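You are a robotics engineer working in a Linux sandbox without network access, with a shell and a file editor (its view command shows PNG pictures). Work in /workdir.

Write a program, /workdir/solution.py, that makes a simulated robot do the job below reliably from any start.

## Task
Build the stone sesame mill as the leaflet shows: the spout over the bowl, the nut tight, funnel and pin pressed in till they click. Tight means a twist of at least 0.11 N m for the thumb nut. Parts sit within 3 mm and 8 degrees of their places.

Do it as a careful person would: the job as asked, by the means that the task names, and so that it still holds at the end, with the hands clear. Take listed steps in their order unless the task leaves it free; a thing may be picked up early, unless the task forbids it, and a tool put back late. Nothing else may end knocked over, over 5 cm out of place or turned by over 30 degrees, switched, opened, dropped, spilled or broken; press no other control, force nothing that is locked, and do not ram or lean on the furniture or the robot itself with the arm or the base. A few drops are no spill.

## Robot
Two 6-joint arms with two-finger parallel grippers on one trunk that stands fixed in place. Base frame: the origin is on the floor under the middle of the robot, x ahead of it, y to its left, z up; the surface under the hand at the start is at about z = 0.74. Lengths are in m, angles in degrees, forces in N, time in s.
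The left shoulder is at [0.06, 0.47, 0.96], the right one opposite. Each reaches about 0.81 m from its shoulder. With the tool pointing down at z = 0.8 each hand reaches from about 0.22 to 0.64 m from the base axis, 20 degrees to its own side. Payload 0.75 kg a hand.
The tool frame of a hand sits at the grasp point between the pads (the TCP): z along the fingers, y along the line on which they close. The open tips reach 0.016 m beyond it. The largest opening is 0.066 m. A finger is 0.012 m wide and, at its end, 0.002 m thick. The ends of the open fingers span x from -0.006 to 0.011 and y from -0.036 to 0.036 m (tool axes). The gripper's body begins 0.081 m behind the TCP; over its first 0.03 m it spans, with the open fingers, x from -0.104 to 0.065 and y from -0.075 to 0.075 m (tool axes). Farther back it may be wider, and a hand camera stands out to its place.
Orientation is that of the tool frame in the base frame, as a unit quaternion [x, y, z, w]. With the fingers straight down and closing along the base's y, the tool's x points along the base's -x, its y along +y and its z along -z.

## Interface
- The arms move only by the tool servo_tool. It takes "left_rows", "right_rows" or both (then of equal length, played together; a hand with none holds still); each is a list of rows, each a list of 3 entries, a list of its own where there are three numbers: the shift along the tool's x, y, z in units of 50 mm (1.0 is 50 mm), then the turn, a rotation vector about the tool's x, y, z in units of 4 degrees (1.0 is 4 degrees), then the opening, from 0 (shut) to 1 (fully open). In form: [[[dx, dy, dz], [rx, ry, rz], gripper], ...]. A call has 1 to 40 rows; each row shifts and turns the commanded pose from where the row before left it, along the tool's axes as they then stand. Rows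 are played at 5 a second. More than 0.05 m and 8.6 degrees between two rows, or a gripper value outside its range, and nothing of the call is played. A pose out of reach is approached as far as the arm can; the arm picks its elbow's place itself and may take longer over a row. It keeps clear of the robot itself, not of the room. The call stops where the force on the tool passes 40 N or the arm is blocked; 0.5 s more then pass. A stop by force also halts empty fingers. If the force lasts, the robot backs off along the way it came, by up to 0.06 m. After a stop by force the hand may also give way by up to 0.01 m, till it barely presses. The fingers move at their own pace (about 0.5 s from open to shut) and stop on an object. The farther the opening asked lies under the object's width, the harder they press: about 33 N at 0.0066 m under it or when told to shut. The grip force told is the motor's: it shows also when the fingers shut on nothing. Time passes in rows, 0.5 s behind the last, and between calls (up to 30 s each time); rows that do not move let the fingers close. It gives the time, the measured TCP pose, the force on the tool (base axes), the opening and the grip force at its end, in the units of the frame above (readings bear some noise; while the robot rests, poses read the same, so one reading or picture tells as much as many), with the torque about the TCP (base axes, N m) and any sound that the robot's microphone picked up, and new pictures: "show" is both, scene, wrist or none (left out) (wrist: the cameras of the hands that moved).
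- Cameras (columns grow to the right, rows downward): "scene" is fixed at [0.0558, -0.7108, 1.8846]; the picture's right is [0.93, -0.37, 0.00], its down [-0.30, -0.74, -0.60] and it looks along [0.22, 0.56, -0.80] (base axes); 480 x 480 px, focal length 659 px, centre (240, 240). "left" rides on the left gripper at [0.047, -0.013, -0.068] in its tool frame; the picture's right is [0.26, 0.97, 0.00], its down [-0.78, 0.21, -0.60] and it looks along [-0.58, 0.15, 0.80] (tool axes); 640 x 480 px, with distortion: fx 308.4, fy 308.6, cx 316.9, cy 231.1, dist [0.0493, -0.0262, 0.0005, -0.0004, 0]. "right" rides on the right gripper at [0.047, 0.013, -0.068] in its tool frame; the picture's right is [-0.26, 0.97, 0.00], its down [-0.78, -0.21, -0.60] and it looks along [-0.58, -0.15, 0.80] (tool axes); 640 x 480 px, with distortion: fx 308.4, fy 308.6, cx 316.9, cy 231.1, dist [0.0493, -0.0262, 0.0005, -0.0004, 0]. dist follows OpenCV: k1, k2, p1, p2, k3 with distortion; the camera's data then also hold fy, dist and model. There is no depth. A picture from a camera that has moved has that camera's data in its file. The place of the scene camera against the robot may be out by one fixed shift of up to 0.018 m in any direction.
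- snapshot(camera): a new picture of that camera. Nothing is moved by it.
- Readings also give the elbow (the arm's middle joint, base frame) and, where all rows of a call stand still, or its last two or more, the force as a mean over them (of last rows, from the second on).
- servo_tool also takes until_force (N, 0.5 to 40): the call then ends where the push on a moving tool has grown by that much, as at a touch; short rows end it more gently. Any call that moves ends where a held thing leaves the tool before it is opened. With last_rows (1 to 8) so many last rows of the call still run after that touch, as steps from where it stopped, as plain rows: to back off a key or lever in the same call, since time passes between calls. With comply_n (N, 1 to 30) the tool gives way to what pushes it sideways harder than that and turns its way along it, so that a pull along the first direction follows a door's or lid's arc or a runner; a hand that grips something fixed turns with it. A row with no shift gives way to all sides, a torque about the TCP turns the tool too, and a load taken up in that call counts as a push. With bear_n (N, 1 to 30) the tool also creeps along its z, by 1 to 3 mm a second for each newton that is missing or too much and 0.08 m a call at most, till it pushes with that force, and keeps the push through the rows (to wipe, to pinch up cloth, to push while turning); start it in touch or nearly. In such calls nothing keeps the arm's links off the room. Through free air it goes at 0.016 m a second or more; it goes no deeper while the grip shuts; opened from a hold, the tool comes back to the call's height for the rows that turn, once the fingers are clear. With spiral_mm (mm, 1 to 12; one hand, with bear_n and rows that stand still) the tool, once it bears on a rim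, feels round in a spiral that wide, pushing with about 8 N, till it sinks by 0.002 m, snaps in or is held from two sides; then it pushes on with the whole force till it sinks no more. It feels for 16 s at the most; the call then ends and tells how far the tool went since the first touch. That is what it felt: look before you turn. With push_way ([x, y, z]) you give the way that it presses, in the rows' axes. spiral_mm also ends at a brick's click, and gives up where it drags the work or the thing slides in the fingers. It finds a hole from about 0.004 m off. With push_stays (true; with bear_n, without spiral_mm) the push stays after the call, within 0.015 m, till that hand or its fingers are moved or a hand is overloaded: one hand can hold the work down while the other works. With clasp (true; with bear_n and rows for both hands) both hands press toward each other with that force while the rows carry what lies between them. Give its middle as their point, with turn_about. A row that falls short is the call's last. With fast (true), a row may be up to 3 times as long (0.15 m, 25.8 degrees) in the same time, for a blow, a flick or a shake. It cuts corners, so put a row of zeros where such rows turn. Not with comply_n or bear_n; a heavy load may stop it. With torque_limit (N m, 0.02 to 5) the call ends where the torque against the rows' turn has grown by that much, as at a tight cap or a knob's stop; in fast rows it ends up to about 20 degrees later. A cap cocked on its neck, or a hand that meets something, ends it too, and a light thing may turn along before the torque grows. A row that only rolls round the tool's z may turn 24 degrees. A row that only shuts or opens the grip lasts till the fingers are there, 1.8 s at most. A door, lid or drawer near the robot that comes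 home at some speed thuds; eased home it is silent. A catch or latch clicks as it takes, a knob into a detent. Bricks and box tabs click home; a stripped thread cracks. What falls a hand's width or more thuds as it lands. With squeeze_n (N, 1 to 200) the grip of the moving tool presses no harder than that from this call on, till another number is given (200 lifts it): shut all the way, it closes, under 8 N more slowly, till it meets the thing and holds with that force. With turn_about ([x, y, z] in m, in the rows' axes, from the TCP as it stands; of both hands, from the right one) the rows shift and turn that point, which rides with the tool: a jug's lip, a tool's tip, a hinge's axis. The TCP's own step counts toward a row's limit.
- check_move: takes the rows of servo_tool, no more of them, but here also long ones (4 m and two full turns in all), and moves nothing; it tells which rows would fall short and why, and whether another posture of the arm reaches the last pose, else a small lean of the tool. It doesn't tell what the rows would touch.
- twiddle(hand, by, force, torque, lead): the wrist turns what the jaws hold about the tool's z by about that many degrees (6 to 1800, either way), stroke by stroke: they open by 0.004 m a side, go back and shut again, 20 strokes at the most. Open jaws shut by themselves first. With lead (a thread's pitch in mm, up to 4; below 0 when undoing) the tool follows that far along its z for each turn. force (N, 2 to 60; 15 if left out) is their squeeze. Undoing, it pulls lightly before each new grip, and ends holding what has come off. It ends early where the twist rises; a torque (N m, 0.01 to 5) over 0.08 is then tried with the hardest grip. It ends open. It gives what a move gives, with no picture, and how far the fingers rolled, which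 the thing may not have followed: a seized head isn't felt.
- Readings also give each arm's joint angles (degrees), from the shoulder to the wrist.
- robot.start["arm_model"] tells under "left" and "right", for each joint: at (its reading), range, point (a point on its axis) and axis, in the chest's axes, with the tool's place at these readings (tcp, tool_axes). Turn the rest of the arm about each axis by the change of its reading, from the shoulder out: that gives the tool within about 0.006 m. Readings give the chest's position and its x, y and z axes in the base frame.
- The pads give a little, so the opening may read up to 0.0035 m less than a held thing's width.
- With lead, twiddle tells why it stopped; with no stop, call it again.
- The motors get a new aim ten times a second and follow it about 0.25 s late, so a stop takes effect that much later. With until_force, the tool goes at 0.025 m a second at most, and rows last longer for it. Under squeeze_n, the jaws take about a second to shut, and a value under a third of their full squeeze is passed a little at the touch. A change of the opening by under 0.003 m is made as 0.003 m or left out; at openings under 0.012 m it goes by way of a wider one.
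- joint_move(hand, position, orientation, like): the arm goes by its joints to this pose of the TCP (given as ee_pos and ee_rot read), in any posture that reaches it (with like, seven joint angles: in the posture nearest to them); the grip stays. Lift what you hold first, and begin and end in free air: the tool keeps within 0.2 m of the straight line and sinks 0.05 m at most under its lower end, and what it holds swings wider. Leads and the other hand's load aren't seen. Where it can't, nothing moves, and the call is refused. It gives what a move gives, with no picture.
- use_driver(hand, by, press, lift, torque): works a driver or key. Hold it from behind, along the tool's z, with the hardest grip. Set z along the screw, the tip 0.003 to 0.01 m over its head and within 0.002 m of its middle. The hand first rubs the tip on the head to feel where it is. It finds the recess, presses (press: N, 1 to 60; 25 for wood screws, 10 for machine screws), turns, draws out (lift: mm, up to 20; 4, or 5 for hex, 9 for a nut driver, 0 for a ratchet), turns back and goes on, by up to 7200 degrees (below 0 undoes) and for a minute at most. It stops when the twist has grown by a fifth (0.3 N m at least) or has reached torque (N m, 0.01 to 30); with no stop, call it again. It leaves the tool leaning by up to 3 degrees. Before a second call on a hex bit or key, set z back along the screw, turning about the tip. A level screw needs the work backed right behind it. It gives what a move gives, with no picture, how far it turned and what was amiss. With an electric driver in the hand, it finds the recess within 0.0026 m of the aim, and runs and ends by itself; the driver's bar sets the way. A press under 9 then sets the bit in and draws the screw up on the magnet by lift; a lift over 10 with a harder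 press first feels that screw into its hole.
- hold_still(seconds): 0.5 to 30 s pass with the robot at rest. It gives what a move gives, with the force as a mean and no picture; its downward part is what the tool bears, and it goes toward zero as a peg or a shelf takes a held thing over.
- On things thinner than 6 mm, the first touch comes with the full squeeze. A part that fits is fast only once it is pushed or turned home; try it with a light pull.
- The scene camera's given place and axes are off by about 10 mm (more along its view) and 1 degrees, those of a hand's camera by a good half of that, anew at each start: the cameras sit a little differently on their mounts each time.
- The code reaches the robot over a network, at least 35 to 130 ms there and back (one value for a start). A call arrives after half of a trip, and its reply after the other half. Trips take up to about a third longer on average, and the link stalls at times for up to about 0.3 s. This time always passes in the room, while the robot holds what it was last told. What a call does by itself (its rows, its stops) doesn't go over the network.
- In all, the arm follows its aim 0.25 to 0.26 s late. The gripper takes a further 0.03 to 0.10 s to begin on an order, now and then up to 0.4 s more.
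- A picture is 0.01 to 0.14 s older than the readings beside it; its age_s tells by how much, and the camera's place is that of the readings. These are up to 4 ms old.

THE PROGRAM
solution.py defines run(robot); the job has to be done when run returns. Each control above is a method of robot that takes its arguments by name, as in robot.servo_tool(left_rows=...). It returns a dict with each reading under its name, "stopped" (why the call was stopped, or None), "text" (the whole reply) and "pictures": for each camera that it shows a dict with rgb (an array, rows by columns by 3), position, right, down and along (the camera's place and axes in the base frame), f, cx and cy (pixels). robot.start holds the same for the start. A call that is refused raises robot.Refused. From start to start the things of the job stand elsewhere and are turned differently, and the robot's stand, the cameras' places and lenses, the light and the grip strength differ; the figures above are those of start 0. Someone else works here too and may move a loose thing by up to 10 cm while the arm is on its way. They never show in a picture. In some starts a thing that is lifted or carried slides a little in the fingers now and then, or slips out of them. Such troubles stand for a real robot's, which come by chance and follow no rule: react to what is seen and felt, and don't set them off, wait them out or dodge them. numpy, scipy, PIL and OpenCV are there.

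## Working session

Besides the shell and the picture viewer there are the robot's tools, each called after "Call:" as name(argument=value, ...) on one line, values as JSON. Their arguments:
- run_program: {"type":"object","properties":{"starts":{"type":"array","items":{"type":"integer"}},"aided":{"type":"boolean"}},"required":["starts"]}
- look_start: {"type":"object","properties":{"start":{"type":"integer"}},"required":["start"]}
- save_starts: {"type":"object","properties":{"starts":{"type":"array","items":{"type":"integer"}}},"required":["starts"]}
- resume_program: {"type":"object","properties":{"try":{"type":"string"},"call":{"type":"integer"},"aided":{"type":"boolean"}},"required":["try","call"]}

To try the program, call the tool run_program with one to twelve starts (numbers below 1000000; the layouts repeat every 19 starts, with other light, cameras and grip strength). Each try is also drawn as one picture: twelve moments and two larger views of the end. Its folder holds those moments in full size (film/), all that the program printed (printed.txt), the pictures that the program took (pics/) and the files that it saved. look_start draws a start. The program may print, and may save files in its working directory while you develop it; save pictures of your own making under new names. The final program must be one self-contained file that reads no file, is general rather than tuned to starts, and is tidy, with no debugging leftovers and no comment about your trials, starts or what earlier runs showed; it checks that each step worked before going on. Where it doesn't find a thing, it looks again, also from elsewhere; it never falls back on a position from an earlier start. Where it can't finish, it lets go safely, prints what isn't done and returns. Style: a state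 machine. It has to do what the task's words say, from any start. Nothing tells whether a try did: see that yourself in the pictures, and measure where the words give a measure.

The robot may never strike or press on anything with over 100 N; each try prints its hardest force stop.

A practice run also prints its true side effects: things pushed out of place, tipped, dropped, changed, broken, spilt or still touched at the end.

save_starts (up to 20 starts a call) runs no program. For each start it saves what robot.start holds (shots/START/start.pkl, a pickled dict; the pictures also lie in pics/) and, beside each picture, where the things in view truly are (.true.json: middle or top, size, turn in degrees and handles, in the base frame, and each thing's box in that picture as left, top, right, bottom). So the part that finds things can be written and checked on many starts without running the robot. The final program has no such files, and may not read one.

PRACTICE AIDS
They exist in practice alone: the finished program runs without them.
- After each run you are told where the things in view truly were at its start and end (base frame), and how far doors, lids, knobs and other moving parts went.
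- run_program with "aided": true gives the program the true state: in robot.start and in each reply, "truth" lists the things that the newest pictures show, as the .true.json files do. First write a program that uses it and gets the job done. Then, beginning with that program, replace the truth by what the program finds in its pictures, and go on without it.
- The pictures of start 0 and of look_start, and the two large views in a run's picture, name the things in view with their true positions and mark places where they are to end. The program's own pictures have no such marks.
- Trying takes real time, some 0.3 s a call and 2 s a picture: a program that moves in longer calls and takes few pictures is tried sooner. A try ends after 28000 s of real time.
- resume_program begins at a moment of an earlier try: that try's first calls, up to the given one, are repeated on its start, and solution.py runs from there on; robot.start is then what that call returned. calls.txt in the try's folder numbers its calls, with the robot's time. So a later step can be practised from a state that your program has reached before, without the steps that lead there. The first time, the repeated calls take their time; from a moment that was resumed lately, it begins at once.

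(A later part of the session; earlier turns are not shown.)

```bash
cd /workdir; cat src/55_scene.py src/60_plan.py
```

```text
# ---------------------------------------------------------------- what stands where

LEAFLET_SLOPE, LEAFLET_WIDTH = 1.73, 0.43
# The robot itself: how far the trunk extends ahead and aside, and the columns under the shoulders.
TRUNK, COLUMN_RADIUS, REACH = (0.17, 0.3), 0.09, 0.73


def disc(radius):
    return cv2.getStructuringElement(cv2.MORPH_ELLIPSE, (2 * round(radius / CELL) + 1,) * 2)


class Scene:
    """The poses of the things, the extent of the table and the height of whatever else stands about."""

    def __init__(self):
        self.poses = {}
        self.spots = area_spots(CELL, TABLE_TOP)
        self.table = np.ones(self.spots.shape[:2], bool)
        self.clutter = np.zeros(self.spots.shape[:2], np.float32)

    @property
    def boards(self):
        return {kind: self.poses[kind] for kind in (fittings_board, stone_board) if kind in self.poses}

    def supposing(self, kind, pose):
        """A copy of the scene with one thing put elsewhere, or left out."""
        other = copy.copy(self)
        other.poses = {k: p for k, p in {**self.poses, kind: pose}.items() if p is not None}
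        return other

    def ground(self, points):
        """The height of the table or the board under each point."""
        tops = [np.where(on_slab(kind, pose, points), pose.p[2] + 8 * MM, 0.0) for kind, pose in self.boards.items()]
        return np.max(tops + [np.full(points.shape[:-1], self.level)], 0)

    @property
    def level(self):
        return np.median([self.poses[kind].p[2] for kind in FIXED if kind in self.poses] or [TABLE_TOP])

    def hover(self, kind, pose):
        """How far a part's lowest point is above the ground."""
        points = pose.place(kind.shape.points)
        return (points[:, 2] - self.ground(points)).min()

    def distances(self, point):
        return np.linalg.norm(self.spots[..., :2] - point[:2], axis=-1)

    def map_table(self, mosaic):
        """The table is the hull of the largest stretch of plain grey."""
        plain = (mosaic.chance(TABLE_TONE, {}) > 0.5) & (np.hypot(*mosaic.edges) < 0.3)
        labels, _ = ndimage.label(cv2.morphologyEx(np.uint8(plain), cv2.MORPH_OPEN, disc(4 * MM)))
        sizes = np.bincount(labels.ravel())[1:]
        cells = np.argwhere(np.isin(labels, 1 + np.flatnonzero(sizes > 0.15 * sizes.max())))
        hull = cv2.fillConvexPoly(np.zeros(plain.shape, np.uint8), cv2.convexHull(np.int32(cells[:, ::-1])), 1)
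        self.table = cv2.dilate(hull, disc(6 * MM)) > 0

    def map_clutter(self, marks):
        """Raises a slope under each leaflet that the surface marks show, and a wall beside the table."""
        beside = (cv2.dilate(np.uint8(self.table), disc(15 * MM)) == 0) & (self.spots[..., 0] > 0.3)
        self.clutter = np.where(beside, 0.81, 0.0)
        marks = marks[(marks[:, 2] > 0.8) & (marks[:, 2] < 1.05) & (marks[:, 0] > 0.5) & (marks[:, 0] < 1.0)]
        marks = marks[np.linalg.norm((marks - self.poses[base].p)[:, :2], axis=1) > 0.06]
        while len(marks) >= 12:
            frames = about_z(np.arange(-40.0, 41.0))
            feet = frames[:, :2, 0] @ marks[:, :2].T - (marks[:, 2] - TABLE_TOP) / LEAFLET_SLOPE
            votes = np.array([(np.abs(row[:, None] - row) < 4 * MM).sum(1) for row in feet])
            best, mark = np.unravel_index(votes.argmax(), votes.shape)
            if votes.max() < 12:
                break
            across = (marks @ frames[best])[:, 1]
            on_sheet = across[np.abs(feet[best] - feet[best, mark]) < 4 * MM]
            first, last = np.percentile(on_sheet[np.abs(on_sheet - np.median(on_sheet)) < 0.3], [2, 98])
            low, high = min(last - LEAFLET_WIDTH, first) - 0.02, max(first + LEAFLET_WIDTH, last) + 0.02
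            depth, side, _ = np.moveaxis(self.spots @ frames[best], -1, 0)
            slope = TABLE_TOP + np.minimum(LEAFLET_SLOPE * (depth - feet[best, mark] + 3 * MM), 0.3)
            self.clutter = np.maximum(self.clutter, slope * (side > low) * (side < high))
            marks = marks[(across < first - 0.08) | (across > last + 0.08)]

    def gaps(self, points):
        """Distances from points to the nearest obstacle, up to some centimetres."""
        gaps = np.minimum(points[:, 2] - self.level, 0.5 * (points[:, 2] - self.clutter[cells_of(points)]))
        gaps = np.minimum(gaps, np.maximum(points[:, 0] - TRUNK[0], np.abs(points[:, 1]) - TRUNK[1]))
        for shoulder in SHOULDER.values():
            gaps = np.minimum(gaps, np.hypot(*(points - shoulder)[:, :2].T) - COLUMN_RADIUS)
        for kind, pose in self.poses.items():
            size = np.hypot(kind.shape.extent, kind.shape.height / 2) + 0.025
            top = max(pose.p[2], pose.place([0, 0, kind.shape.height])[2]) + 0.05
            near = np.flatnonzero(points[:, 2] < top)
            near = near[(np.abs(points[near, :2] - middle_of(kind, pose)[:2]) < size).all(1)]
            gaps[near] = np.minimum(gaps[near], kind.shape.gap(pose.local(points[near])))
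        return gaps

    def clearance(self, poses, cloud):
        """For each of a stack of poses, the room left round a cloud of points (x, y, z, margin) that rides on it."""
        points = poses.place(cloud[:, :3])
        return (self.gaps(points.reshape(-1, 3)).reshape(points.shape[:2]) - cloud[:, 3]).min(1)

    def lodgings(self, kind, point):
        """How a flat part would lie at places round a point: on what is there, and as low as it can."""
        near = self.distances(point) < kind.shape.extent + 0.05
        relief, rest = np.full(near.shape, self.level), self.supposing(kind, None)
        for level in self.level + np.arange(0, 0.18, 2 * MM):
            inside = rest.gaps(self.spots[near] * [1, 1, 0] + level * UP) < 0.5 * MM
            relief[near] = np.where(inside, level, relief[near])
        rotations = np.array([about_z(heading) @ about_y(tilt) for tilt in range(0, 50, 4) for heading in range(0, 360, 20)])
        poses = Pose(-rotations[..., 2] * kind.shape.height / 2, rotations)
        clouds = poses.place(kind.shape.points[np.hypot(*kind.shape.points.T[:2]) <= kind.shape.radius])
        for shift in itertools.product(np.arange(-33, 34, 11) * MM, repeat=2):
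            middle = np.r_[point[:2] + shift, 0]
            heights = (relief[cells_of(clouds + middle)] - clouds[..., 2]).max(1)
            yield poses[heights.argmin()].moved(middle + heights.min() * UP)

    def room_for(self, kind):
        """The cells in which the middle of a thing may lie, given where the others are."""
        in_reach = np.min([self.distances(shoulder) for shoulder in SHOULDER.values()], 0) < REACH
        allowed = self.table & in_reach & (self.clutter < TABLE_TOP + 0.015)
        for other, pose in self.poses.items():
            if other is not kind and other in FIXED and (kind in FIXED or other is base):
                allowed &= ~on_slab(other, pose, self.spots, 0.05 if kind in FIXED else 0.0)
            elif other is not kind and other in LOOSE and kind in LOOSE:
                allowed &= self.distances(middle_of(other, pose)) > other.shape.radius + 0.5 * kind.shape.radius
        return allowed

    def free_spots(self, kind, arms):
        """Places on flat ground with room for a part, the roomiest and the handiest for these arms first."""
        ground = self.ground(self.spots)
        taken = self.supposing(kind, None).gaps(np.dstack([self.spots[..., :2], ground + 6 * MM]).reshape(-1, 3)) < 2 * MM
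        room = ndimage.distance_transform_edt(np.pad(self.table & ~taken.reshape(ground.shape), 1))[1:-1, 1:-1] * CELL
        step = ndimage.distance_transform_edt(ndimage.morphological_gradient(ground, 3) < 4 * MM) * CELL
        size = max(kind.shape.radius, kind.shape.height / 2)
        foot = size if kind.tilts[0] else kind.shape.outline[1, 0]
        strain = np.max([np.abs(self.distances(SHOULDER[arm.side]) - 0.42) for arm in arms], 0)
        merit = np.minimum(room - size, 0.06) - 0.1 * self.distances(self.poses[base].p) - 0.5 * np.maximum(strain - 0.12, 0)
        merit[(room < size + 5 * MM) | (step < foot + 5 * MM)] = -1
        spots = []
        while len(spots) < 6 and merit.max() > -1:
            spots.append(self.spots[np.unravel_index(merit.argmax(), merit.shape)])
            merit[self.distances(spots[-1]) < 0.07] = -1
        return spots


# ---------------------------------------------------------------- planning grasps and views

HEADINGS = np.arange(0, 360, 10)
PAD_MIDDLE = 3 * MM
SIGHT = unit([-0.42, 0.0, 0.91])


def box_points(x0, x1, half_width, z0, z1):
    axes = [np.linspace(a, b, int(abs(b - a) / 14) + 2) for a, b in ((x0, x1), (-half_width, half_width), (z0, z1))]
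    x, y, z = (grid.ravel() for grid in np.meshgrid(*axes))
    return np.c_[x, y, z][(x == x0) | (x == x1) | (np.abs(y) == half_width) | (z == z0)]


# The gripper's rail, its camera, the bracket opposite the camera and the wrist.
BODY = np.vstack([box_points(-20, 20, 76, -70, -97), box_points(20, 67, 28, -66, -90), box_points(-110, -30, 27, -93, -120)]
                 + [ring(45, z, count=10) for z in (-130, -170, -210)]) * MM


def hand_cloud(width):
    """Points on the fingers and the gripper's body, each with the room that it needs."""
    corners = finger_corners(width, np.array([16.5, 13, 9, 4, -1, -7, -13, -20, -28, -36, -44, -53, -62]))
    corners[..., 1] = np.clip(corners[..., 1], -width / 2 - 0.033, width / 2 + 0.033)
    fingers = np.concatenate([corners, (corners + corners[:, :, [1, 3, 0, 2]]) / 2], 2).reshape(-1, 3)
    return np.vstack([np.c_[fingers, 1 * MM + 0.06 * (16.5 * MM - fingers[:, 2])], np.c_[BODY, np.full(len(BODY), 7 * MM)]])


@dataclass(frozen=True)
class Hold:
    """How a part is held: with the fingers closing across its axis on a band of this width.

    `spots` pair a height on its axis with the tool z that meets it, in mm, the best first;
    `leans` are the angles between axis and fingers; `squeeze` and `weight` are in N. To press, the hand
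    goes down by `plunge` from there, and leaning fingers meet the axis with their leading corners.
    """
    width: float
    spots: tuple
    leans: tuple
    squeeze: float
    weight: float = 0.0
    plunge: float = 0.0
    leeway: float = 0.011

    @property
    def opening(self):
        return min(self.width + self.leeway, FULL_OPENING)

    @cached_property
    def grasps(self):
        """Tool poses in the part's frame, by style and heading."""
        styles = [(height * MM * UP, [PAD_MIDDLE + 0.12 * MM * lean * bool(self.plunge), 0, depth * MM], leaning(HEADINGS, lean))
                  for height, depth in self.spots for lean in self.leans]
        return Pose(np.concatenate([spot - axes @ pad for spot, pad, axes in styles]), np.concatenate([axes for *_, axes in styles]))

    @cached_property
    def drawbacks(self):
        """What speaks against each style."""
        return np.array([0.1 * rank + 0.004 * abs(lean) + 0.1 * (lean < 0) for rank in range(len(self.spots)) for lean in self.leans])


STEEP = (0, 10, 20, 28, 35, 40, 45, 50, 55, 60, -15, -28)
FLAT = STEEP + (66, 73, -36, -41, -48, -56)
ANY = FLAT + (85, 100, 115, -70, -90, -110)
HOLDS = {
    bowl: Hold(0.058, ((32, 4), (32, 8)), STEEP, 20, 0.6),
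    pan: Hold(0.0396, ((11.5, 14), (13, 14)), STEEP, 200, 2.5),
    bed: Hold(0.0302, ((32, 13), (33.5, 13)), STEEP, 200, 5.0),
    runner: Hold(0.040, ((36.5, 12), (38.5, 12)), STEEP, 200, 6.0),
    collar: Hold(0.026, ((8, 13), (9.5, 13)), STEEP, 20),
    nut: Hold(0.030, ((10, 11), (12, 13)), STEEP, 20),
    funnel: Hold(0.0334, ((38, 9), (38, 12.5), (41, 12.5)), ANY, 20),
    pin: Hold(0.010, ((30, 12.5), (34, 14.5), (44, 13.5), (24, 13.5), (6, 13)), ANY, 200),
    grip: Hold(0.0222, ((33, 8), (36, 12)), FLAT, 20),
}
# Friction doesn't bear the push: the open fingers wedge in the funnel's mouth, and slide onto the pin's flange.
PRESSES = {funnel: Hold(0.004, ((51.5, 11),), STEEP, 0, plunge=9 * MM),
           pin: Hold(0.010, ((22, 14.5), (25, 14.5)), STEEP, 200, plunge=3 * MM, leeway=0.02)}


@dataclass
class Move:
    """One carrying of a part. `grasp` is the tool in the part's frame; `taken` and `held` are the part in the
    tool's frame, as the fingers shut on it and as it was last seen."""
    worth: float
    arm: Arm
    grasp: Pose
    goal: Pose
    to_seat: bool = True
    taken: Pose = None
    held: Pose = None


def squared(kind, pose):
    """A round part's pose, turned about its own axis so that its y is level."""
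    if kind.period:
        return pose
    return Pose(pose.p, about_z(bearing(pose.axis)) @ about_y(angle_between(pose.axis, UP)))


def spins(kind):
    """The turns about its axis with which a part may be put down. The runner can be turned once it is on."""
    return np.arange(0, 360, 10 if kind is runner else kind.period or 10)


def eased(count):
    """Shares from 0 to 1 in so many steps, short ones at both ends."""
    return (1 - np.cos(np.linspace(0, np.pi, count + 1))) / 2


class Planner:
    """Chooses grasps, views and routes. `whim` blurs its ranking, so that what has failed is tried another way."""

    def __init__(self, arms, scene):
        self.arms, self.scene = arms, scene
        self.whim, self.random = 0.0, np.random.default_rng(0)

    def rise(self, kind, pose):
        """How far a part has to be lifted from a pose to be free of all beneath it."""
        points, rest = pose.place(kind.shape.points), self.scene.supposing(kind, None)
        blocked = [lift for lift in np.arange(0.03, 0.16, 0.004) if rest.gaps(points + lift * UP).min() < 0.014]
        return max(blocked, default=0.03) + 0.004

    def merits(self, kind, pose, grasps, hold):
        """How well each arm can take or leave a part at a pose with each grasp; below 0 where it can't.

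        A stretched elbow mistakes its own friction for force, the more so under load.
        """
        rise, hover = self.rise(kind, pose), self.scene.hover(kind, pose)
        pose = pose.moved(-hover * UP) if abs(hover) < 4 * MM else pose
        tools, reach = pose @ grasps, []
        for arm in self.arms:
            low, high = arm.joints_for(tools), arm.joints_for(tools.moved(rise * UP))
            ease = np.minimum(np.minimum(joint_margin(low), joint_margin(high)) / 15,
                              (np.minimum(low, high)[:, 2] - JOINT_LOW[2]) / (25 + 5 * hold.weight))
            reach.append(np.where(np.abs(low - high).max(1) < 50, np.minimum(ease, 1), -1))
        reach = np.array(reach)
        room = np.where(reach.max(0) > 0, 2.5 * MM, -1.0)
        there, gone, wide = self.scene.supposing(kind, pose), self.scene.supposing(kind, None), hand_cloud(hold.opening)
        for scene, cloud, lift in ((there, wide[:16], 0.0), (there, wide[::7], 0.0), (there, wide, 0.0), (there, wide, 0.01),
                                   (there, wide, 0.025), (gone, hand_cloud(hold.width if hold.squeeze else hold.opening), -hold.plunge)):
            chosen = np.flatnonzero(room > 0)
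            if len(chosen):
                room[chosen] = np.minimum(room[chosen], scene.clearance(tools[chosen].moved(lift * UP), cloud))
        merits = 1 + np.sqrt(np.abs(room) / (2.5 * MM)) + np.sqrt(np.abs(reach)) + self.whim * self.random.random(reach.shape)
        return np.where((room > 0) & (reach > 0), merits, -9)

    def options(self, kind, pose, holds=HOLDS):
        """The merits of a part's usual grasps, by arm, style and heading."""
        return self.merits(kind, pose, holds[kind].grasps, holds[kind]).reshape(2, -1, len(HEADINGS))

    def pair(self, kind, taking, leaving, goal):
        """The best move to a goal, given the options at both ends."""
        leaving = np.stack([np.roll(leaving, -spin // 10, 2) for spin in spins(kind)], -1)
        worth = taking[..., None] + leaving - HOLDS[kind].drawbacks[:, None, None]
        worth -= 0.002 * np.abs(wrapped(spins(kind), kind.period or 10))
        arm, style, heading, k = np.unravel_index(worth.argmax(), worth.shape)
        return Move(worth.max(), self.arms[arm], HOLDS[kind].grasps[style * len(HEADINGS) + heading],
                    goal @ upright([0, 0, 0], spins(kind)[k]))

    def stopovers(self, kind, arms):
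        """Poses in which a part can be put down for a while, within reach of these arms."""
        for x, y, _ in self.scene.free_spots(kind, arms):
            for heading in range(0, kind.period or (360 if kind.tilts[0] else 1), 60):
                pose = resting(kind, about_z(heading) @ about_y(kind.tilts[0]), x, y)
                pose = pose.moved(-self.scene.hover(kind, pose) * UP)
                if self.scene.supposing(kind, None).gaps(pose.moved(0.01 * UP).place(kind.shape.points)).min() > 7 * MM:
                    yield pose

    def move(self, kind, seat, later=None):
        """The next move of a part: to its seat, or else to a stopover from which that can be done,
        now or, if a `later` planner is given, in that one's scene."""
        taking, leaving = self.options(kind, self.scene.poses[kind]), (later or self).options(kind, seat)
        best = self.pair(kind, taking - 9 * bool(later), leaving, seat)
        arms = [self.arms[options.max((1, 2)).argmax()] for options in (taking, leaving)]
        for stopover in self.stopovers(kind, arms) if taking.max() > 0 and leaving.max() > 0 else ():
            if best.worth > (3.6 if best.to_seat else 4.2):
                break
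            there = self.options(kind, stopover)
            first = self.pair(kind, taking, there, stopover)
            second = self.pair(kind, later.options(kind, stopover) if later else there, leaving, seat)
            best = max(best, replace(first, worth=min(first.worth, second.worth - 0.8), to_seat=False), key=lambda move: move.worth)
        return best if best.worth > 0 else None

    def leaving(self, kind, move, goal):
        """The move changed to end at a goal, for the part as it now lies in the hand, or None."""
        turns = spins(kind)
        grasps = Pose(np.zeros((len(turns), 3)), about_z(turns)) @ move.held.inverse()
        merits = self.merits(kind, goal, grasps, HOLDS[kind])[self.arms.index(move.arm)] - 0.004 * np.abs(wrapped(turns))
        return replace(move, goal=goal @ upright([0, 0, 0], turns[merits.argmax()])) if merits.max() > 0 else None

    def pressing(self, kind):
        """The arm and the grasp that yield least in pressing a part home."""
        pose, hold, choices = self.scene.poses[kind], PRESSES[kind], []
        for arm, merits in zip(self.arms, self.options(kind, pose, PRESSES) - hold.drawbacks[:, None]):
            for k in np.flatnonzero(merits > 0):
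                q = arm.joints_for(pose @ hold.grasps[k])
                choices.append((merits.flat[k] - np.sum((arm.give(q, push=20) / 5) ** 2) - 0.02 * max(55 - q[2], 0), arm, hold.grasps[k]))
        if not choices:
            raise Trouble(f"no hand can press the {kind.name}")
        return max(choices, key=lambda choice: choice[0])[1:]

    def stroke(self, kind):
        """The arm and the run of tool poses, in the part's frame, that turn it farthest clockwise; or None."""
        pose, grasps, count = self.scene.poses[kind], HOLDS[kind].grasps, len(HEADINGS)
        runs = []
        for arm, options in zip(self.arms, self.options(kind, pose)):
            postures = arm.joints_for(pose @ grasps)
            for style, first in np.argwhere(options > 2.2):
                run = style * count + (first - np.arange(13)) % count
                good = (options.ravel()[run] > 2.2) & (np.abs(np.diff(postures[run], axis=0, prepend=postures[run[:1]])).max(1) < 25)
                run = run[:np.argmin(np.r_[good, False])]
                runs.append((len(run) + 6 * (options.ravel()[run].min() - HOLDS[kind].drawbacks[style]), arm, grasps[run]))
        return max(runs, key=lambda run: run[0])[1:] if runs else None

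    def vantages(self, arm, target, distance, wishes):
        """For each wished heading (from the arm's own) and lean, the nearest free tool pose that shows the target."""
        headings, leans, scales = (grid.ravel() for grid in np.meshgrid(np.arange(-90, 91, 10), np.arange(-25, 56, 5), [1, 1.25, 1.6]))
        axes = leaning(bearing(target - SHOULDER[arm.side]) + headings, leans)
        tools = Pose(target - (axes @ (CAMERA_PLACE[arm.side] + distance * scales[:, None] * SIGHT)[..., None])[..., 0], axes)
        postures = arm.joints_for(tools)
        free = np.flatnonzero((joint_margin(postures) > 3) & (postures[:, 2] > 30))
        free = free[self.scene.clearance(tools[free], hand_cloud(FULL_OPENING)) > 0.018]
        chosen = [free[np.argmin(np.hypot(headings[free] - heading, leans[free] - lean) + 50 * scales[free])]
                  for heading, lean in wishes if len(free)]
        return [tools[k] for k in dict.fromkeys(chosen)]

    def route(self, arm, end, cloud, scene, pace=1.0):
        """Postures that ease from the present one to another, arching over whatever stands between."""
        shares, routes = eased(int(1.5 * len(arm.between(arm.goal, end))) + 4)[:, None], []
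        for height in (0, 2, 4, 7, 10, 14, 19, 25):
            postures = arm.goal + shares * (end - arm.goal) + np.sqrt(np.abs(np.sin(np.pi * shares))) * [0, -height, 0, 0, 0, 0]
            tools = arm.tool_at(postures)
            room = scene.clearance(tools, cloud)
            gone = [np.linalg.norm(tools.p - tools.p[k], axis=1) for k in (0, -1)]
            spare = (room - np.minimum(0.02, np.minimum(room[0] + 0.1 * gone[0], room[-1] + 0.1 * gone[1]))).min()
            routes.append((spare - 0.15 * MM * height, postures, tools))
            if spare > -2 * MM:
                break
        _, postures, tools = max(routes, key=lambda route: route[0])
        turns = turn_of(tools.R[:-1].swapaxes(1, 2) @ tools.R[1:])
        rows = np.maximum(np.linalg.norm(np.diff(tools.p, axis=0), axis=1) / 0.048, np.linalg.norm(turns, axis=1) / 8.3)
        way = np.r_[0, np.cumsum(rows)]
        marks = way[-1] * eased(int(1.4 * way[-1] / pace) + 3)[1:]
        return np.transpose([np.interp(marks, way, angles) for angles in postures.T])
```

```bash
cd /workdir; sed -n 288,335p src/80_build.py; cat src/70_work.py src/20_arm.py
```

```text
    def choose(self):
        """Goes by the leaflet's order, but first takes out of the way what would get shut in."""
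        self.shut_in = [kind for kind in self.shut_in if self.gets_shut_in(kind)]
        self.kind, self.move = next((kind for kind in self.shut_in + list(SEATS) if kind not in self.built), None), None
        if self.kind is None or self.troubles[self.kind] > PATIENCE:
            return State.FINISH
        return State.FIND_MILL if self.mill_moved else State.LOCATE

    def locate(self):
        """Finds out just how the part lies, wherever it has got to."""
        kind, last, seat, pose = self.kind, self.scene.poses.get(self.kind), self.seat(self.kind), None
        if last is None or np.hypot(*(last.p - seat.p)[:2]) < 0.02:
            pose = self.inspect_seat()
        on_seat, pose = pose is not None, pose or self.search(kind, self.move and self.move.arm)
        if pose is None:
            self.mill_moved = True
            raise Trouble(f"the {kind.name} isn't found")
        self.scene.poses[kind] = pose
        down = on_seat and ((pose.p - seat.p)[2] < SEATS[kind].ready * MM or self.clicked())
        return self.securing() if down and kind is not bowl and not self.spout_astray() else State.PLAN

    def plan(self):
        """Chooses arm and grasp. An arm grasps best what it has seen itself."""
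        self.planner.whim = 0.1 * self.troubles[self.kind]
        later = self.foresight(self.kind) if self.kind in self.shut_in else None
        again, self.move = self.move is not None, self.planner.move(self.kind, self.seat(self.kind), later)
        if self.move is None:
            raise Trouble(f"no grasp takes the {self.kind.name} to its place")
        plog('   move %.1f' % self.move.worth, self.move.arm.side, self.move.to_seat, 'lean %.0f' % angle_between(self.move.grasp.axis, -UP), (self.move.grasp.p * 1e3).round(1))  # DEV
        self.arm = self.move.arm
        if self.close_ups[0].arm is not self.arm and not again:
            return State.LOCATE
        return State.AIM if self.move.to_seat else State.PICK

    def aim(self):
        """Measures the seat with the camera of the hand that will bring the part."""
        kind, move, carrier = self.kind, self.move, SEATS[self.kind].on
        spin = self.seat(kind).inverse() @ move.goal
        views = self.look_at(move.arm, *((kind, move.goal) if kind is bowl else (carrier, self.scene.poses[carrier])), 18)
        fit = self.refit(carrier, views, freedom(2, 1, 1.5 if carrier is pin else 0.2, 4 if carrier is runner else 1), 2)
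        if not convincing(fit):
            self.mill_moved = True
            raise Trouble(f"the {carrier.name} isn't where it was")
        self.shift_mill(carrier, fit.pose)
        move.goal = self.seat(kind) @ spin
        plog('   runner turned by %.1f' % self.turned_by(runner)) if carrier is runner else None  # DEV
        if kind in PRESSES and not self.troubles[kind] and self.askew(2.3):
# ---------------------------------------------------------------- moving about and looking

# Survey poses of the left hand: x, y, heading, lean and sideways tilt. The right hand's are their mirror images.
SURVEY = [(0.34, 0.19, -15, -20, 5), (0.37, 0.12, 65, -15, 20), (0.49, 0.07, 45, -25, 20), (0.51, 0.25, -80, -15, 0),
          (0.47, 0.52, -90, -20, -15), (0.32, 0.5, -85, -25, -10), (0.4, 0.55, -20, -25, 15), (0.36, 0.45, -10, -25, -20),
          (0.31, 0.44, 20, -15, 25)]
SURVEY_POSTURES = [inverse("left", Pose(np.array([x, y, 1.0]), leaning(heading, lean) @ turn([tilt, 0, 0])))
                   for x, y, heading, lean, tilt in SURVEY]
# An idle hand waits here, out of the way and facing the middle of the table.
PARKED = inverse("left", Pose(np.array([0.27, 0.4, 1.04]), leaning(-58, 28)))
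# Small shapes find chance edges easily.
SMALL_DOUBT = 0.12


def convincing(fit, doubt=0.0):
    return fit.support > 0.22 + doubt


class Worker:
    """Moves the arms through free air and keeps the scene up to date from their cameras."""

    def __init__(self, robot):
        self.arms = [Arm(robot, side) for side in ("left", "right")]
        self.scene = Scene()
        self.planner = Planner(self.arms, self.scene)
        self.close_ups, self.troubles, self.dead_ends = [], Counter(), []

    def doubt(self, kind):
        """How much better than large shapes a part has to fit; less so each time that it gave trouble."""
        return max(SMALL_DOUBT - 0.04 * self.troubles[kind], 0.0) * kind.small

    def partner(self, arm):
        return self.arms[1 - self.arms.index(arm)]

    def nearest(self, point):
        return min(self.arms, key=lambda arm: np.linalg.norm(SHOULDER[arm.side] - point))

    def go(self, arm, posture, kind=None, held=None):
        """Moves an arm to a posture, with a part of this kind in its fingers if one is given."""
        cloud = hand_cloud(max(arm.opening, arm.width))
        if kind:
            cloud = np.vstack([cloud, np.pad(held.place(kind.shape.points), ((0, 0), (0, 1)))])
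        if arm.adrift:
            arm.anchor()
        arm.follow(self.planner.route(arm, posture, cloud, self.scene.supposing(kind, None), 0.6 if kind else 1.0), rest=2)
        arm.learn()

    def park(self, arm):
        if np.abs(arm.goal - PARKED * MIRROR[arm.side]).max() > 1:
            arm.opening = FULL_OPENING
            self.go(arm, PARKED * MIRROR[arm.side])

    def travel(self, arm, posture, kind=None, held=None):
        self.park(self.partner(arm))
        self.go(arm, posture, kind, held)

    def look(self, arm, target, distance, wishes):
        views, arm.opening = [], FULL_OPENING
        for tool in self.planner.vantages(arm, target, distance, wishes):
            with suppress(Stopped):
                self.travel(arm, arm.joints_for(tool))
                views.append(arm.snapshot())
        return views

    def look_at(self, arm, kind, pose, lean):
        size = max(kind.shape.extent, 0.4 * kind.shape.height) if kind in LOOSE else kind.shape.radius
        views = self.look(arm, middle_of(kind, pose), 0.11 + 1.2 * size, [(-35, lean), (35, lean)])
        return views + (self.look(arm, pose.place(SPOUT.mean((0, 1))), 0.19, [(0, 0)]) if kind is pan else [])

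    def overview(self):
        views = []
        for arm, postures in zip(self.arms, (SURVEY_POSTURES, SURVEY_POSTURES[::-1])):
            arm.opening = FULL_OPENING
            for posture in postures:
                self.travel(arm, posture * MIRROR[arm.side])
                views.append(arm.snapshot())
        return views

    def others(self, kind, pose):
        """The things that may hide part of one at this pose."""
        return [(other.shape, place) for other, place in self.scene.poses.items()
                if other is not kind and other.shape.radius and np.linalg.norm((place.p - pose.p)[:2]) < 0.15]

    def refit(self, kind, views, spread, searches=1, guess=None):
        pose = guess or self.scene.poses[kind]
        fit = fit_shape(kind.shape, pose, in_room(views), spread, self.others(kind, pose), searches)
        plog('   refit', kind.name, 'sup %.2f n %d' % (fit.support, fit.count), 'moved', ((fit.pose.p - pose.p) * 1e3).round(1), turn_of(fit.pose.R @ pose.R.T).round(1))  # DEV
        KEEP.append((kind, fit.pose, views))  # DEV
        return fit

    def inspect(self, kind, guess, arm):
        """Takes a close look at where a loose thing may be; gives its fit there and the views."""
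        views = self.look_at(arm, kind, guess, 5)
        lodgings = self.scene.lodgings(kind, middle_of(kind, guess)) if self.troubles[kind] and kind in (pan, bed, runner) else ()
        fit = fit_resting(kind, guess, in_room(views), self.others(kind, guess), self.scene.hover, lodgings)
        plog('   inspect', kind.name, arm.side, 'sup %.2f' % fit.support, 'moved', ((middle_of(kind, fit.pose) - middle_of(kind, guess)) * 1e3).round(1), 'tilt %.0f' % angle_between(fit.pose.axis, UP), 'yaw %.1f' % bearing(fit.pose.R[:, 0]), 'flecks %.3f' % fleck_depth(fit.pose, in_room(views)) if kind is runner else '', 'hover %.1f' % (1e3 * self.scene.hover(kind, fit.pose)), middle_of(kind, fit.pose).round(4), TRUTH.get(TN[kind], {}).get('centre'), TRUTH.get(TN[kind], {}).get('yaw'))  # DEV
        KEEP.append((kind, fit.pose, views))  # DEV
        return fit, views

    def candidates(self, kind, views, allowed):
        """The likeliest poses of a loose thing in the views, other than at places already looked at in vain."""
        for spot in self.dead_ends:
            allowed = allowed & (self.scene.distances(spot) > 0.025)
        known = [pose.place(other.shape.points) for other, pose in self.scene.poses.items() if other in LOOSE]
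        finder = Finder(views, self.scene.boards, known)
        poses = finder.find(kind, allowed & self.scene.room_for(kind))[:4]
        plog('   seek', kind.name, finder.log)  # DEV
        return poses

    def leads(self, kind, last):
        """Where to look for a loose thing: where it last was, round about there, and on the whole table."""
        if last is not None:
            yield last
            spot = np.r_[middle_of(kind, last)[:2], TABLE_TOP]
            views = self.look(self.nearest(spot), spot, 0.26, [(-50, 0), (0, -15), (50, 0), (0, 20)])
            yield from self.candidates(kind, views, self.scene.distances(spot) < 0.16)
        yield from self.candidates(kind, self.overview(), self.scene.table)

    def search(self, kind, arm=None):
        """The pose of a loose thing, wherever it has got to, or None. If no fit is beyond doubt, the best has to do."""
        last, looks = self.scene.poses.pop(kind, None), [(Fit(None, 0.0, 0), [])]
        for guess in self.leads(kind, last):
            fit, views = self.inspect(kind, guess, arm if arm and guess is last else self.nearest(guess.p))
            looks.append((fit, views))
            if convincing(fit, (SMALL_DOUBT + 0.03 * min(self.troubles[kind], 3)) * kind.small):
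                break
            if guess is not last and not convincing(fit, 0.04):
                self.dead_ends.append(middle_of(kind, guess))
        fit, self.close_ups = max(looks, key=lambda look: look[0].support)
        if not convincing(fit, 0.5 * self.doubt(kind)):
            return None
        self.dead_ends = []
        return squared(kind, fit.pose)


# ---------------------------------------------------------------- one arm

FULL_OPENING = 0.066
CAMERA_PLACE = {"left": np.array([0.0475, -0.0126, -0.0678]), "right": np.array([0.0475, 0.0126, -0.0678])}
MIRROR = {"left": np.ones(6), "right": np.array([-1, 1, 1, -1, 1, -1])}
WRIST = np.array([0, 0, 0, 1, 1, 1])
STIFFNESS = np.array([43.0, 265.0, 227.0, 42.0, 37.0, 10.4])  # N m per radian
FRICTION = np.array([0.13, 0.65, 0.28, 0.12, 0.12, 0.10])  # how far a joint trails its aim


def camera_axes(picture):
    axes = np.array([picture["right"], picture["down"], picture["along"]]).T
    return Rotation.from_matrix(axes).as_matrix()


class Arm:
    """Moves one arm in true coordinates, making up for its soft joints and their friction.

    `errors` holds six joint offsets, the camera's shift (mm) and turn on its mount, and the shoulder's
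    shift (mm). `q` is the joint vector read and `goal` the one wanted; `aim` is the one commanded,
    which lies beyond it by the `sag` learnt so far and by the friction on each joint's `way`.
    """

    def __init__(self, robot, side):
        self.robot, self.side = robot, side
        self.errors, self.sag, self.way = np.zeros(15), np.zeros(6), np.zeros(6)
        self.opening, self.load, self.clicks, self.adrift, self.cast = FULL_OPENING, 0.0, 0, True, None
        self.read(robot.start)
        self.aim = self.goal = self.q
        picture, tool = robot.start["pictures"][side], forward(side, self.q)
        self.mount = Pose(CAMERA_PLACE[side], tool.R.T @ camera_axes(picture))
        self.picture_shift = picture["position"] - tool.place(self.mount.p)

    def read(self, reply):
        """The joint readings tell the tool's turn best, the tool's reading its place."""
        self.reply = reply
        angles = np.array(reply[self.side + "_joint angles"])[[0, 1, 3, 4, 5, 6]] * MIRROR[self.side] * MIRROR["right"]
        self.q = inverse(self.side, Pose(np.array(reply[self.side + "_ee_pos"]), forward(self.side, angles).R))
        self.width = reply[self.side + "_gripper_width"]
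        self.clicks += bool(re.search("heard:.*(snap|click)", reply["text"]))

    def tool_at(self, q, errors=None):
        errors = self.errors if errors is None else errors
        return forward(self.side, q + errors[:6]).moved(errors[12:] * MM)

    def camera_mount(self, errors=None):
        errors = self.errors if errors is None else errors
        return Pose(self.mount.p + errors[6:9] * MM, turn(errors[9:12]) @ self.mount.R)

    def joints_for(self, pose):
        return inverse(self.side, pose.moved(-self.errors[12:] * MM)) - self.errors[:6]

    @property
    def pose(self):
        return self.tool_at(self.q)

    @property
    def lag(self):
        """How far the tool is from where it is wanted."""
        return self.pose.p - self.tool_at(self.goal).p

    def snapshot(self):
        return View(self, self.robot.snapshot(camera=self.side)["pictures"][self.side])

    def between(self, start, end):
        """Joint vectors on the straight way in joint space, close enough together to be rows."""
        for count in itertools.count(1):
            postures = np.linspace(start, end, count + 1)
            poses = forward(self.side, postures)
            turns = turn_of(poses.R[:-1].swapaxes(1, 2) @ poses.R[1:])
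            if np.linalg.norm(np.diff(poses.p, axis=0), axis=1).max() < 0.048 and np.linalg.norm(turns, axis=1).max() < 8.3:
                return list(postures[1:])

    def send(self, aims, **options):
        poses = [forward(self.side, q) for q in [self.aim] + aims]
        steps = [a.inverse() @ b for a, b in zip(poses, poses[1:])]
        rows = [[(s.p / 0.05).tolist(), (turn_of(s.R) / 4).tolist(), self.opening / FULL_OPENING] for s in steps]
        self.read(self.robot.servo_tool(**{self.side + "_rows": rows}, **options))
        self.aim = self.q if self.reply["stopped"] else aims[-1]

    def play(self, aims, **options):
        """Sends joint aims as rows. Where they lead out of reach, the arm goes back the way it came."""
        aims = [q for start, end in zip([self.aim] + aims, aims) for q in self.between(start, end)]
        for first in range(0, len(aims), 40):
            start, batch = self.aim, aims[first:first + 40]
            self.send(batch, **options)
            reason = self.reply["stopped"]
            if not reason and "out of reach" in self.reply["text"]:
                reason = "out of reach"
                self.send(batch[-2::-1] + [start])
            if reason:
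                self.goal, self.adrift = self.q, True
                self.learn(1.0)
                raise Stopped(f"the {self.side} arm was stopped: {reason}")

    def give(self, q, push=0.0, twist=0.0):
        """How far the joints yield while the tool bears its load, pushes down (N) and twists about the vertical (N m)."""
        return np.degrees(jacobian(self.side, q) @ [0, 0, self.load - push, 0, 0, twist] / STIFFNESS)

    def follow(self, postures, rest=1, push=0.0, twist=0.0, **options):
        """Leads the joints through the postures, then rests for some rows."""
        aims, last = [], self.goal
        for q in postures:
            moving = np.abs(q - last) > 0.035
            self.way, last = np.where(moving, np.sign(q - last), self.way), np.where(moving, q, last)
            aims.append(q + self.sag + self.way * FRICTION + self.give(q, push, twist))
        self.goal = postures[-1]
        self.play(aims + aims[-1:] * rest, **options)

    def learn(self, share=0.8):
        """Takes a share of what the joints miss their goal by as sag; only true in free air."""
        self.sag += share * (self.aim - self.q - self.way * FRICTION - self.give(self.goal) - self.sag)

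    def glide(self, pose, step=0.008, **options):
        """Moves the tool on a straight line."""
        start = self.tool_at(self.goal)
        count = int(max(np.linalg.norm(pose.p - start.p) / step, np.linalg.norm(turn_of(pose.R @ start.R.T)) / 4)) + 1
        self.follow([self.joints_for(start.toward(pose, (k + 1) / count)) for k in range(count)], **options)

    def relax(self, pose):
        """Aims at a pose close to the present one without reversing the joints' friction."""
        self.goal = self.joints_for(pose)
        self.follow([self.goal])

    def come_down(self, pose, tolerance):
        """Lowers the tool to a pose in free air. Joints at rest stick, so the aim is corrected on the way."""
        for attempt in range(4):
            if attempt:
                self.glide(pose.moved(0.026 * UP), rest=0)
            for height in (0.014, 0.0):
                self.glide(pose.moved(height * UP), step=0.004)
                self.learn(0.55)
                st(self, 'down %.0f' % (height * 1e3))  # DEV
            if np.hypot(*self.lag[:2]) < tolerance * (1 + attempt / 4) and abs(self.lag[2]) < (1.5 + attempt / 2) * MM:
                return

    def grip(self, opening, squeeze=200.0):
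        self.opening = float(np.clip(opening, 0.0, FULL_OPENING))
        self.play([self.aim] * 4, squeeze_n=squeeze)

    def anchor(self):
        """Makes the commanded pose known again after a stop has changed it."""
        pose, self.adrift = forward(self.side, self.aim), False
        with suppress(self.robot.Refused):
            self.read(self.robot.joint_move(hand=self.side, position=pose.p.tolist(),
                                            orientation=Rotation.from_matrix(pose.R).as_quat().tolist()))
            self.sag = np.zeros(6)
```

```bash
cd /workdir; cat src/42_parts.py src/45_fit.py; cat w/t23.py
```

```text
# ---------------------------------------------------------------- the mill's parts

def square(side, height):
    return rectangle(-side / 2, side / 2, side / 2, height)


def board(length, width, posts=()):
    """A board with round posts on it, each given by x, y, radius and top."""
    return Shape([], [(rectangle(-length / 2, length / 2, width / 2, 7.5), UP)]
                 + [(ring(radius, top, x) + [0, y, 0], UP) for x, y, radius, top in posts],
                 [(0, 0, length / 2, width / 2, 0, 8)] + [(x, y, 0, 0, radius, top) for x, y, radius, top in posts])


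FITTINGS_BOARD = board(250, 270, [(-62, 32, 12, 18), (-62, 32, 6.2, 18), (12, 32, 12, 18), (12, 32, 6.2, 18),
                                  (82, 32, 4.5, 22)])
STONE_BOARD = board(260, 270)
BASE = Shape([(0, 22), (37, 22), (33, 64.5), (31.5, 66), (6, 66), (6, 152), (4, 154), (4, 171), (3, 172), (0, 172)],
             [(rectangle(-79.5, 149.5, 74.5, 21), UP), (ring(26, 24, 110), UP)]
             + [([(x, y, 66), (x, y, 104)], (x, y, 0)) for x in (-7, 7) for y in (-7, 7)],
             [(35, 0, 115, 75, 0, 22), (0, 0, 7, 7, 0, 104)])
BOWL = Shape([(0, 0), (21.7, 0), (29, 33.6), (28.8, 34), (26, 34), (19.5, 3), (0, 3)])
PAN = Shape([(0, 0), (62, 0), (70, 16.5), (69.8, 17), (66.5, 17), (58, 4), (19.8, 4), (19.8, 14), (0, 14)],
            [(square(14.4, 14), UP), (rectangle(72, 98, 13, 12.2)[:2], UP), (rectangle(72, 98, 13, 12.2)[2:4], UP)],
            [(82, 0, 16, 13, 0, 13)], notch=12)
# Points on the spout, and as many beside it.
SPOUT = np.array([[(x, y, z) for x in (76, 82, 88, 94) for y, z in ((-outer, 10), (-inner, 4), (inner, 4), (outer, 10))]
                  for inner, outer in ((5, 12), (24, 30))]) * MM
BED = Shape([(0, 0), (49.7, 0), (49.7, 23), (48.7, 24), (15.1, 24), (15.1, 35.4), (14.5, 36), (0, 36)],
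            [(square(14.8, 36), UP)])
RUNNER = Shape([(6.4, 0), (50, 0), (50, 26.4), (48.3, 28.1), (20, 28.1), (20, 41.4), (19.4, 42), (6.4, 42)],
               [(ring(6.2, 28.1, x, 12), UP) for x in (-36, 36)])
# The runner's two holes look alike. The dark flecks on its top tell them apart: x is toward the hole for the pin.
FLECKS = np.array([(x, y, 28.1) for x, y in [
    (20, -24), (10, 34), (28, -12), (-12, -26), (29, 22), (29, 13), (1, 30), (8, 24), (2, 38), (-4, -30), (18, 15),
    (-32, 18), (22, 26), (-26, -24), (-11, -38), (36, 13), (-22, 8), (-8, 22), (-14, 30), (-26, -7)]]) * MM
COLLAR = Shape([(6.5, 0), (12.6, 0), (13, 0.4), (13, 11.6), (12.6, 12), (6.5, 12)])
NUT = Shape([(4.3, 0), (9, 0), (9, 4.2), (14, 4.2), (15, 5.2), (15, 14.8), (13.8, 16), (4.3, 16)])
FUNNEL = Shape([(0, 0), (4.4, 0), (5.65, 2.5), (5.65, 11.8), (8.7, 11.8), (8.7, 13.4), (16.55, 31.4), (16.7, 43.7), (0, 43.7)],
               [(ring(15.6, 43.7), UP)])
PIN = Shape([(0, 0), (4.6, 0), (5.8, 1.5), (5.8, 12), (9, 12), (9, 16), (5, 16), (5, 53), (3, 56), (0, 56)])
GRIP = Shape([(0, 0), (9.7, 0), (11.2, 21), (11, 41.8), (7.8, 46), (0, 46)])


@dataclass(frozen=True, eq=False)
class Kind:
    """What is known of a thing beforehand.

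    `tone` is the mean and spread of its log red/green, green/blue and brightness against the table's;
    its axis rests at one of `tilts` on flat ground and about one of `props` where it leans on something;
    `period` is the turn that leaves it looking alike.
    """
    name: str
    shape: Shape
    tone: tuple
    tilts: tuple = (0,)
    props: tuple = ()
    period: int = 0

    @property
    def small(self):
        return self.shape.extent < 0.025


TABLE_TOP = 0.74
TABLE_TONE = ((0.0, 0.0, -0.05), (0.03, 0.03, 0.25))
WOOD_TONE = ((0.18, 0.14, -0.42), (0.04, 0.04, 0.2))
STONE_TONE = ((0.03, 0.03, -0.2), (0.025, 0.025, 0.3))

base = Kind("base", BASE, ((0.01, -0.04, -0.68), (0.03, 0.03, 0.25)), period=360)
fittings_board = Kind("fittings board", FITTINGS_BOARD, WOOD_TONE, period=360)
stone_board = Kind("millstone board", STONE_BOARD, WOOD_TONE, period=180)
bowl = Kind("bowl", BOWL, ((-0.02, 0.02, -0.05), (0.03, 0.03, 0.4)), (0,), (16,))
pan = Kind("catch pan", PAN, ((0.43, 0.23, -0.65), (0.11, 0.11, 0.4)), (0,), (5,), 360)
bed = Kind("furrowed stone", BED, STONE_TONE, (0,), (7,), 90)
runner = Kind("runner stone", RUNNER, STONE_TONE, (0,), (7,), 360)
collar = Kind("brass collar", COLLAR, ((0.27, 0.9, -0.75), (0.1, 0.3, 0.5)), (0, 90), (25, 48))
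nut = Kind("thumb nut", NUT, ((0.0, -0.03, -0.8), (0.035, 0.035, 0.35)), (0, 180), (22, 45, 90))
funnel = Kind("funnel", FUNNEL, ((0.57, 0.58, -0.85), (0.22, 0.2, 0.65)), (71, 0, 180), (55, 71))
pin = Kind("handle pin", PIN, ((0.06, 0.04, -0.3), (0.05, 0.05, 0.5)), (96, 0), (80, 96))
grip = Kind("wooden grip", GRIP, ((0.38, 0.41, -0.4), (0.055, 0.08, 0.35)), (0, 90), (80,))

FIXED = (base, fittings_board, stone_board)
LOOSE = (pan, runner, bed, bowl, funnel, grip, collar, nut, pin)


# ---------------------------------------------------------------- fitting a shape to pictures

OPPONENTS = np.array([[0.12, 0.21, 0.06], [0.6, -0.6, 0.0], [0.25, 0.25, -0.5]]).T


@dataclass
class Fit:
    pose: Pose
    support: float
    count: int


def freedom(shift, lift, tilt, spin, axis=UP):
    """Columns of likely shifts (mm) and turns (degrees): across and along an axis, and about it."""
    frame = swing(UP, axis)
    return block_diag(frame * np.array([shift, shift, lift]) * MM, frame * np.radians([tilt, tilt, spin]))


def nudged(pose, pivot, change):
    return pose.turned(turn(np.degrees(change[3:])), pivot).moved(change[:3])


def edge_strips(shape, pose, view, camera, reach, others=(), only_wires=False):
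    """For each visible piece of edge: the contrast across it at offsets of up to `reach` pixels,
    and how far it moves, in pixels, as the shape shifts and turns about its middle."""
    middle = pose.place([0, 0, shape.height / 2])
    scale = np.linalg.norm(camera.p - middle) / view.K[0, 0]
    points, tangents, wired = shape.edges(pose.local(camera.p), max(6 * scale, shape.radius / 20, shape.wire_length / 100))
    points, tangents = pose.place(points), tangents @ pose.R.T
    local = camera.local(points)
    pixels = view.pixels(local)
    along = (view.pixels(camera.local(points + 0.2 * scale * tangents)) - pixels) / 0.2
    keep = view.shows(pixels) & (local[:, 2] > 0.02) & (np.linalg.norm(along, axis=1) > 0.3) & (wired | (not only_wires))
    for other, place in others:
        keep[keep] = ~other.hides(place.local(points[keep]), place.local(camera.p))
    if not keep.any():
        return np.zeros((0, 2 * reach + 1)), np.zeros((0, 6))
    points, local, pixels, along = points[keep], local[keep], pixels[keep], unit(along[keep])
    across = np.c_[-along[:, 1], along[:, 0]]
    line = pixels[:, None] + np.arange(-reach - 1, reach + 2)[:, None] * across[:, None]
    strip = sample(view.rgb, line[:, :, None] + np.array([-2.4, -1.2, 0, 1.2, 2.4])[:, None] * along[:, None, None])
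    strip = strip.mean(2) @ OPPONENTS
    contrast = np.linalg.norm(strip[:, 2:] - strip[:, :-2], axis=2) * view.shows(line[:, 1:-1])
    gain = across * view.K.diagonal()[:2] / local[:, 2:]
    by_shift = np.c_[gain, -(gain * local[:, :2]).sum(1) / local[:, 2]] @ camera.R.T
    return contrast, np.c_[by_shift, np.cross(points - middle, by_shift)]


def gather_strips(shape, pose, sights, reach, others=(), only_wires=False):
    strips = [edge_strips(shape, pose, view, camera, reach, others, only_wires) for view, camera in sights]
    return np.vstack([np.zeros((0, 2 * reach + 1))] + [s[0] for s in strips]), np.vstack([np.zeros((0, 6))] + [s[1] for s in strips])


def edge_likeness(contrast):
    """Near 1 on the ridge of a clear edge, near 0 on plain or evenly grainy ground."""
    usual = np.median(contrast, axis=1, keepdims=True)
    ridge = contrast / (ndimage.maximum_filter1d(contrast, 5, axis=1) + 1e-6)
    return ridge ** 2 * contrast ** 2 / (contrast ** 2 + (2.5 + 1.5 * usual) ** 2)


def search_step(likeness, slopes, random):
    """The change, in units of the allowed spread, that brings most of the pieces onto edges."""
    reach, rows = likeness.shape[1] // 2, np.arange(len(likeness))
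    tries = random.normal(size=(500, slopes.shape[1])) * random.uniform(0.2, 1.3, (500, 1))
    tries[0] = 0
    for blur in (2.0, 1.5, 1.2, 0.9, 0.7, 0.5):
        table = np.pad(ndimage.gaussian_filter1d(likeness, blur, axis=1, mode="constant"), ((0, 0), (1, 1)))
        table /= np.percentile(table.max(1), 80) + 1e-6
        columns = np.clip(tries @ slopes.T + reach + 1.5, 0, 2 * reach + 2).astype(int)
        merit = table[rows, columns].mean(1) - 0.006 * (tries ** 2).sum(1)
        best = tries[np.argsort(-merit)[:24]]
        jitter = np.linalg.cholesky(np.linalg.inv(slopes.T @ slopes / len(slopes) / (0.5 * blur) ** 2
                                                  + 6 * np.eye(slopes.shape[1])))
        tries = np.vstack([best, np.repeat(best, 8, 0) + random.normal(size=(192, len(jitter))) @ jitter.T])
    return best[0]


def nearest_ridge(contrast, reach):
    """Offset of the strongest edge within `reach` pixels of each piece, and how clear it is."""
    centre, rows = contrast.shape[1] // 2, np.arange(len(contrast))
    offsets = np.arange(-reach, reach + 1)
    peak = centre + offsets[(contrast[:, centre + offsets] * np.exp(-0.5 * (offsets / reach) ** 2)).argmax(1)]
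    before, at, after = (contrast[rows, peak + k] for k in (-1, 0, 1))
    offset = peak - centre + np.clip(0.5 * (after - before) / np.maximum(2 * at - before - after, 1e-6), -0.5, 0.5)
    return offset, edge_likeness(contrast)[rows, peak] * (at >= np.maximum(before, after))


def gleam(pose, sights):
    """How clearly the pin stands out along its length from the ground on both sides; its edges mirror that ground."""
    marks = []
    for view, camera in sights:
        seen = camera.inverse() @ pose
        axis = seen.place(np.r_[2:10:3, 20:54:4][:, None] * UP * MM)
        across = unit(np.cross(seen.axis, axis))[:, None] * np.array([-9, -7.5, -2, 0, 2, 7.5, 9])[:, None] * MM
        pixels = view.pixels(axis[:, None] + across)
        tones = log_tones(sample(view.rgb, pixels))[view.shows(pixels).all(1)] * [6, 6, 1]
        left, right = (tones[:, 2:5].mean(1) - side.mean(1) for side in (tones[:, :2], tones[:, 5:]))
        marks += list(np.sqrt(np.clip((left * right).sum(1), 0, 1)))
    return np.percentile(marks or [0], 35)


def fit_shape(shape, guess, sights, spread, others=(), searches=2):
    """Moves a shape from a guess, by about `spread`, till its edges lie on those in the pictures.

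    `sights` pairs each view with its camera's pose in the frame of the guess.
    """
    random = np.random.default_rng(0)
    pose, gone = guess, np.zeros(spread.shape[1])
    for stage in range(searches + (2 if searches == 1 else 3)):
        contrast, slopes = gather_strips(shape, pose, sights, 16 if stage < searches else 6, others)
        if len(contrast) < 8:
            return Fit(guess, 0.0, 0)
        slopes = slopes @ spread
        if stage < searches:
            some = random.permutation(len(slopes))[:400]
            step = 0.5 ** stage * search_step(edge_likeness(contrast[some]), 0.5 ** stage * slopes[some], random)
        else:
            offset, clear = nearest_ridge(contrast, 2)
            step = np.zeros_like(gone)
            for _ in range(5):
                weight = clear / (1 + ((offset - slopes @ step) / 0.7) ** 2) * min(1.0, 40 / len(clear)) / 0.5 ** 2
                normal = slopes.T @ (weight[:, None] * slopes) + np.eye(len(gone))
                step = np.linalg.solve(normal, slopes.T @ (weight * offset) - gone)
        gone = gone + step
        pose = nudged(pose, pose.place([0, 0, shape.height / 2]), spread @ step)
    support = np.mean(clear * np.exp(-0.5 * ((offset - slopes @ step) / 0.8) ** 2))
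    return Fit(pose, support + (0.25 * gleam(pose, sights) if shape is PIN else 0), len(clear))


def best_spin(shape, pose, sights, period, others=()):
    """Turns a shape about its axis, by half a period at most, to where its wires lie best on edges."""
    def merit(angle):
        contrast, _ = gather_strips(shape, pose @ upright([0, 0, 0], angle), sights, 6, others, only_wires=True)
        return np.minimum(contrast[:, 5:8].max(1), 25).sum() / (len(contrast) + 5)

    return pose @ upright([0, 0, 0], max(np.arange(-period / 2, period / 2, 3.0), key=merit))


def in_room(views):
    return [(view, view.camera) for view in views]


exec(open('/workdir/w/L.py').read())
ims=[]
arms,V,D=loadviews('runs/034_start76/v.pkl')
ks=[k for k in D['keep'] if k[0]==pin.name]
for k in ks[-2:]:
    v=V[k[2][0]]; ims+= [v.rgb, overlay(v,PIN,Pose(*k[1]),.045)]
arms,V,D=loadviews('runs/034_start72/v.pkl')
ks=[k for k in D['keep'] if k[0]==pan.name and len(k[2])==1]
for k in ks[1:3]:
    v=V[k[2][0]]; ims+= [overlay(v,PAN,Pose(*k[1]),.08)]
montage(ims,3)
```

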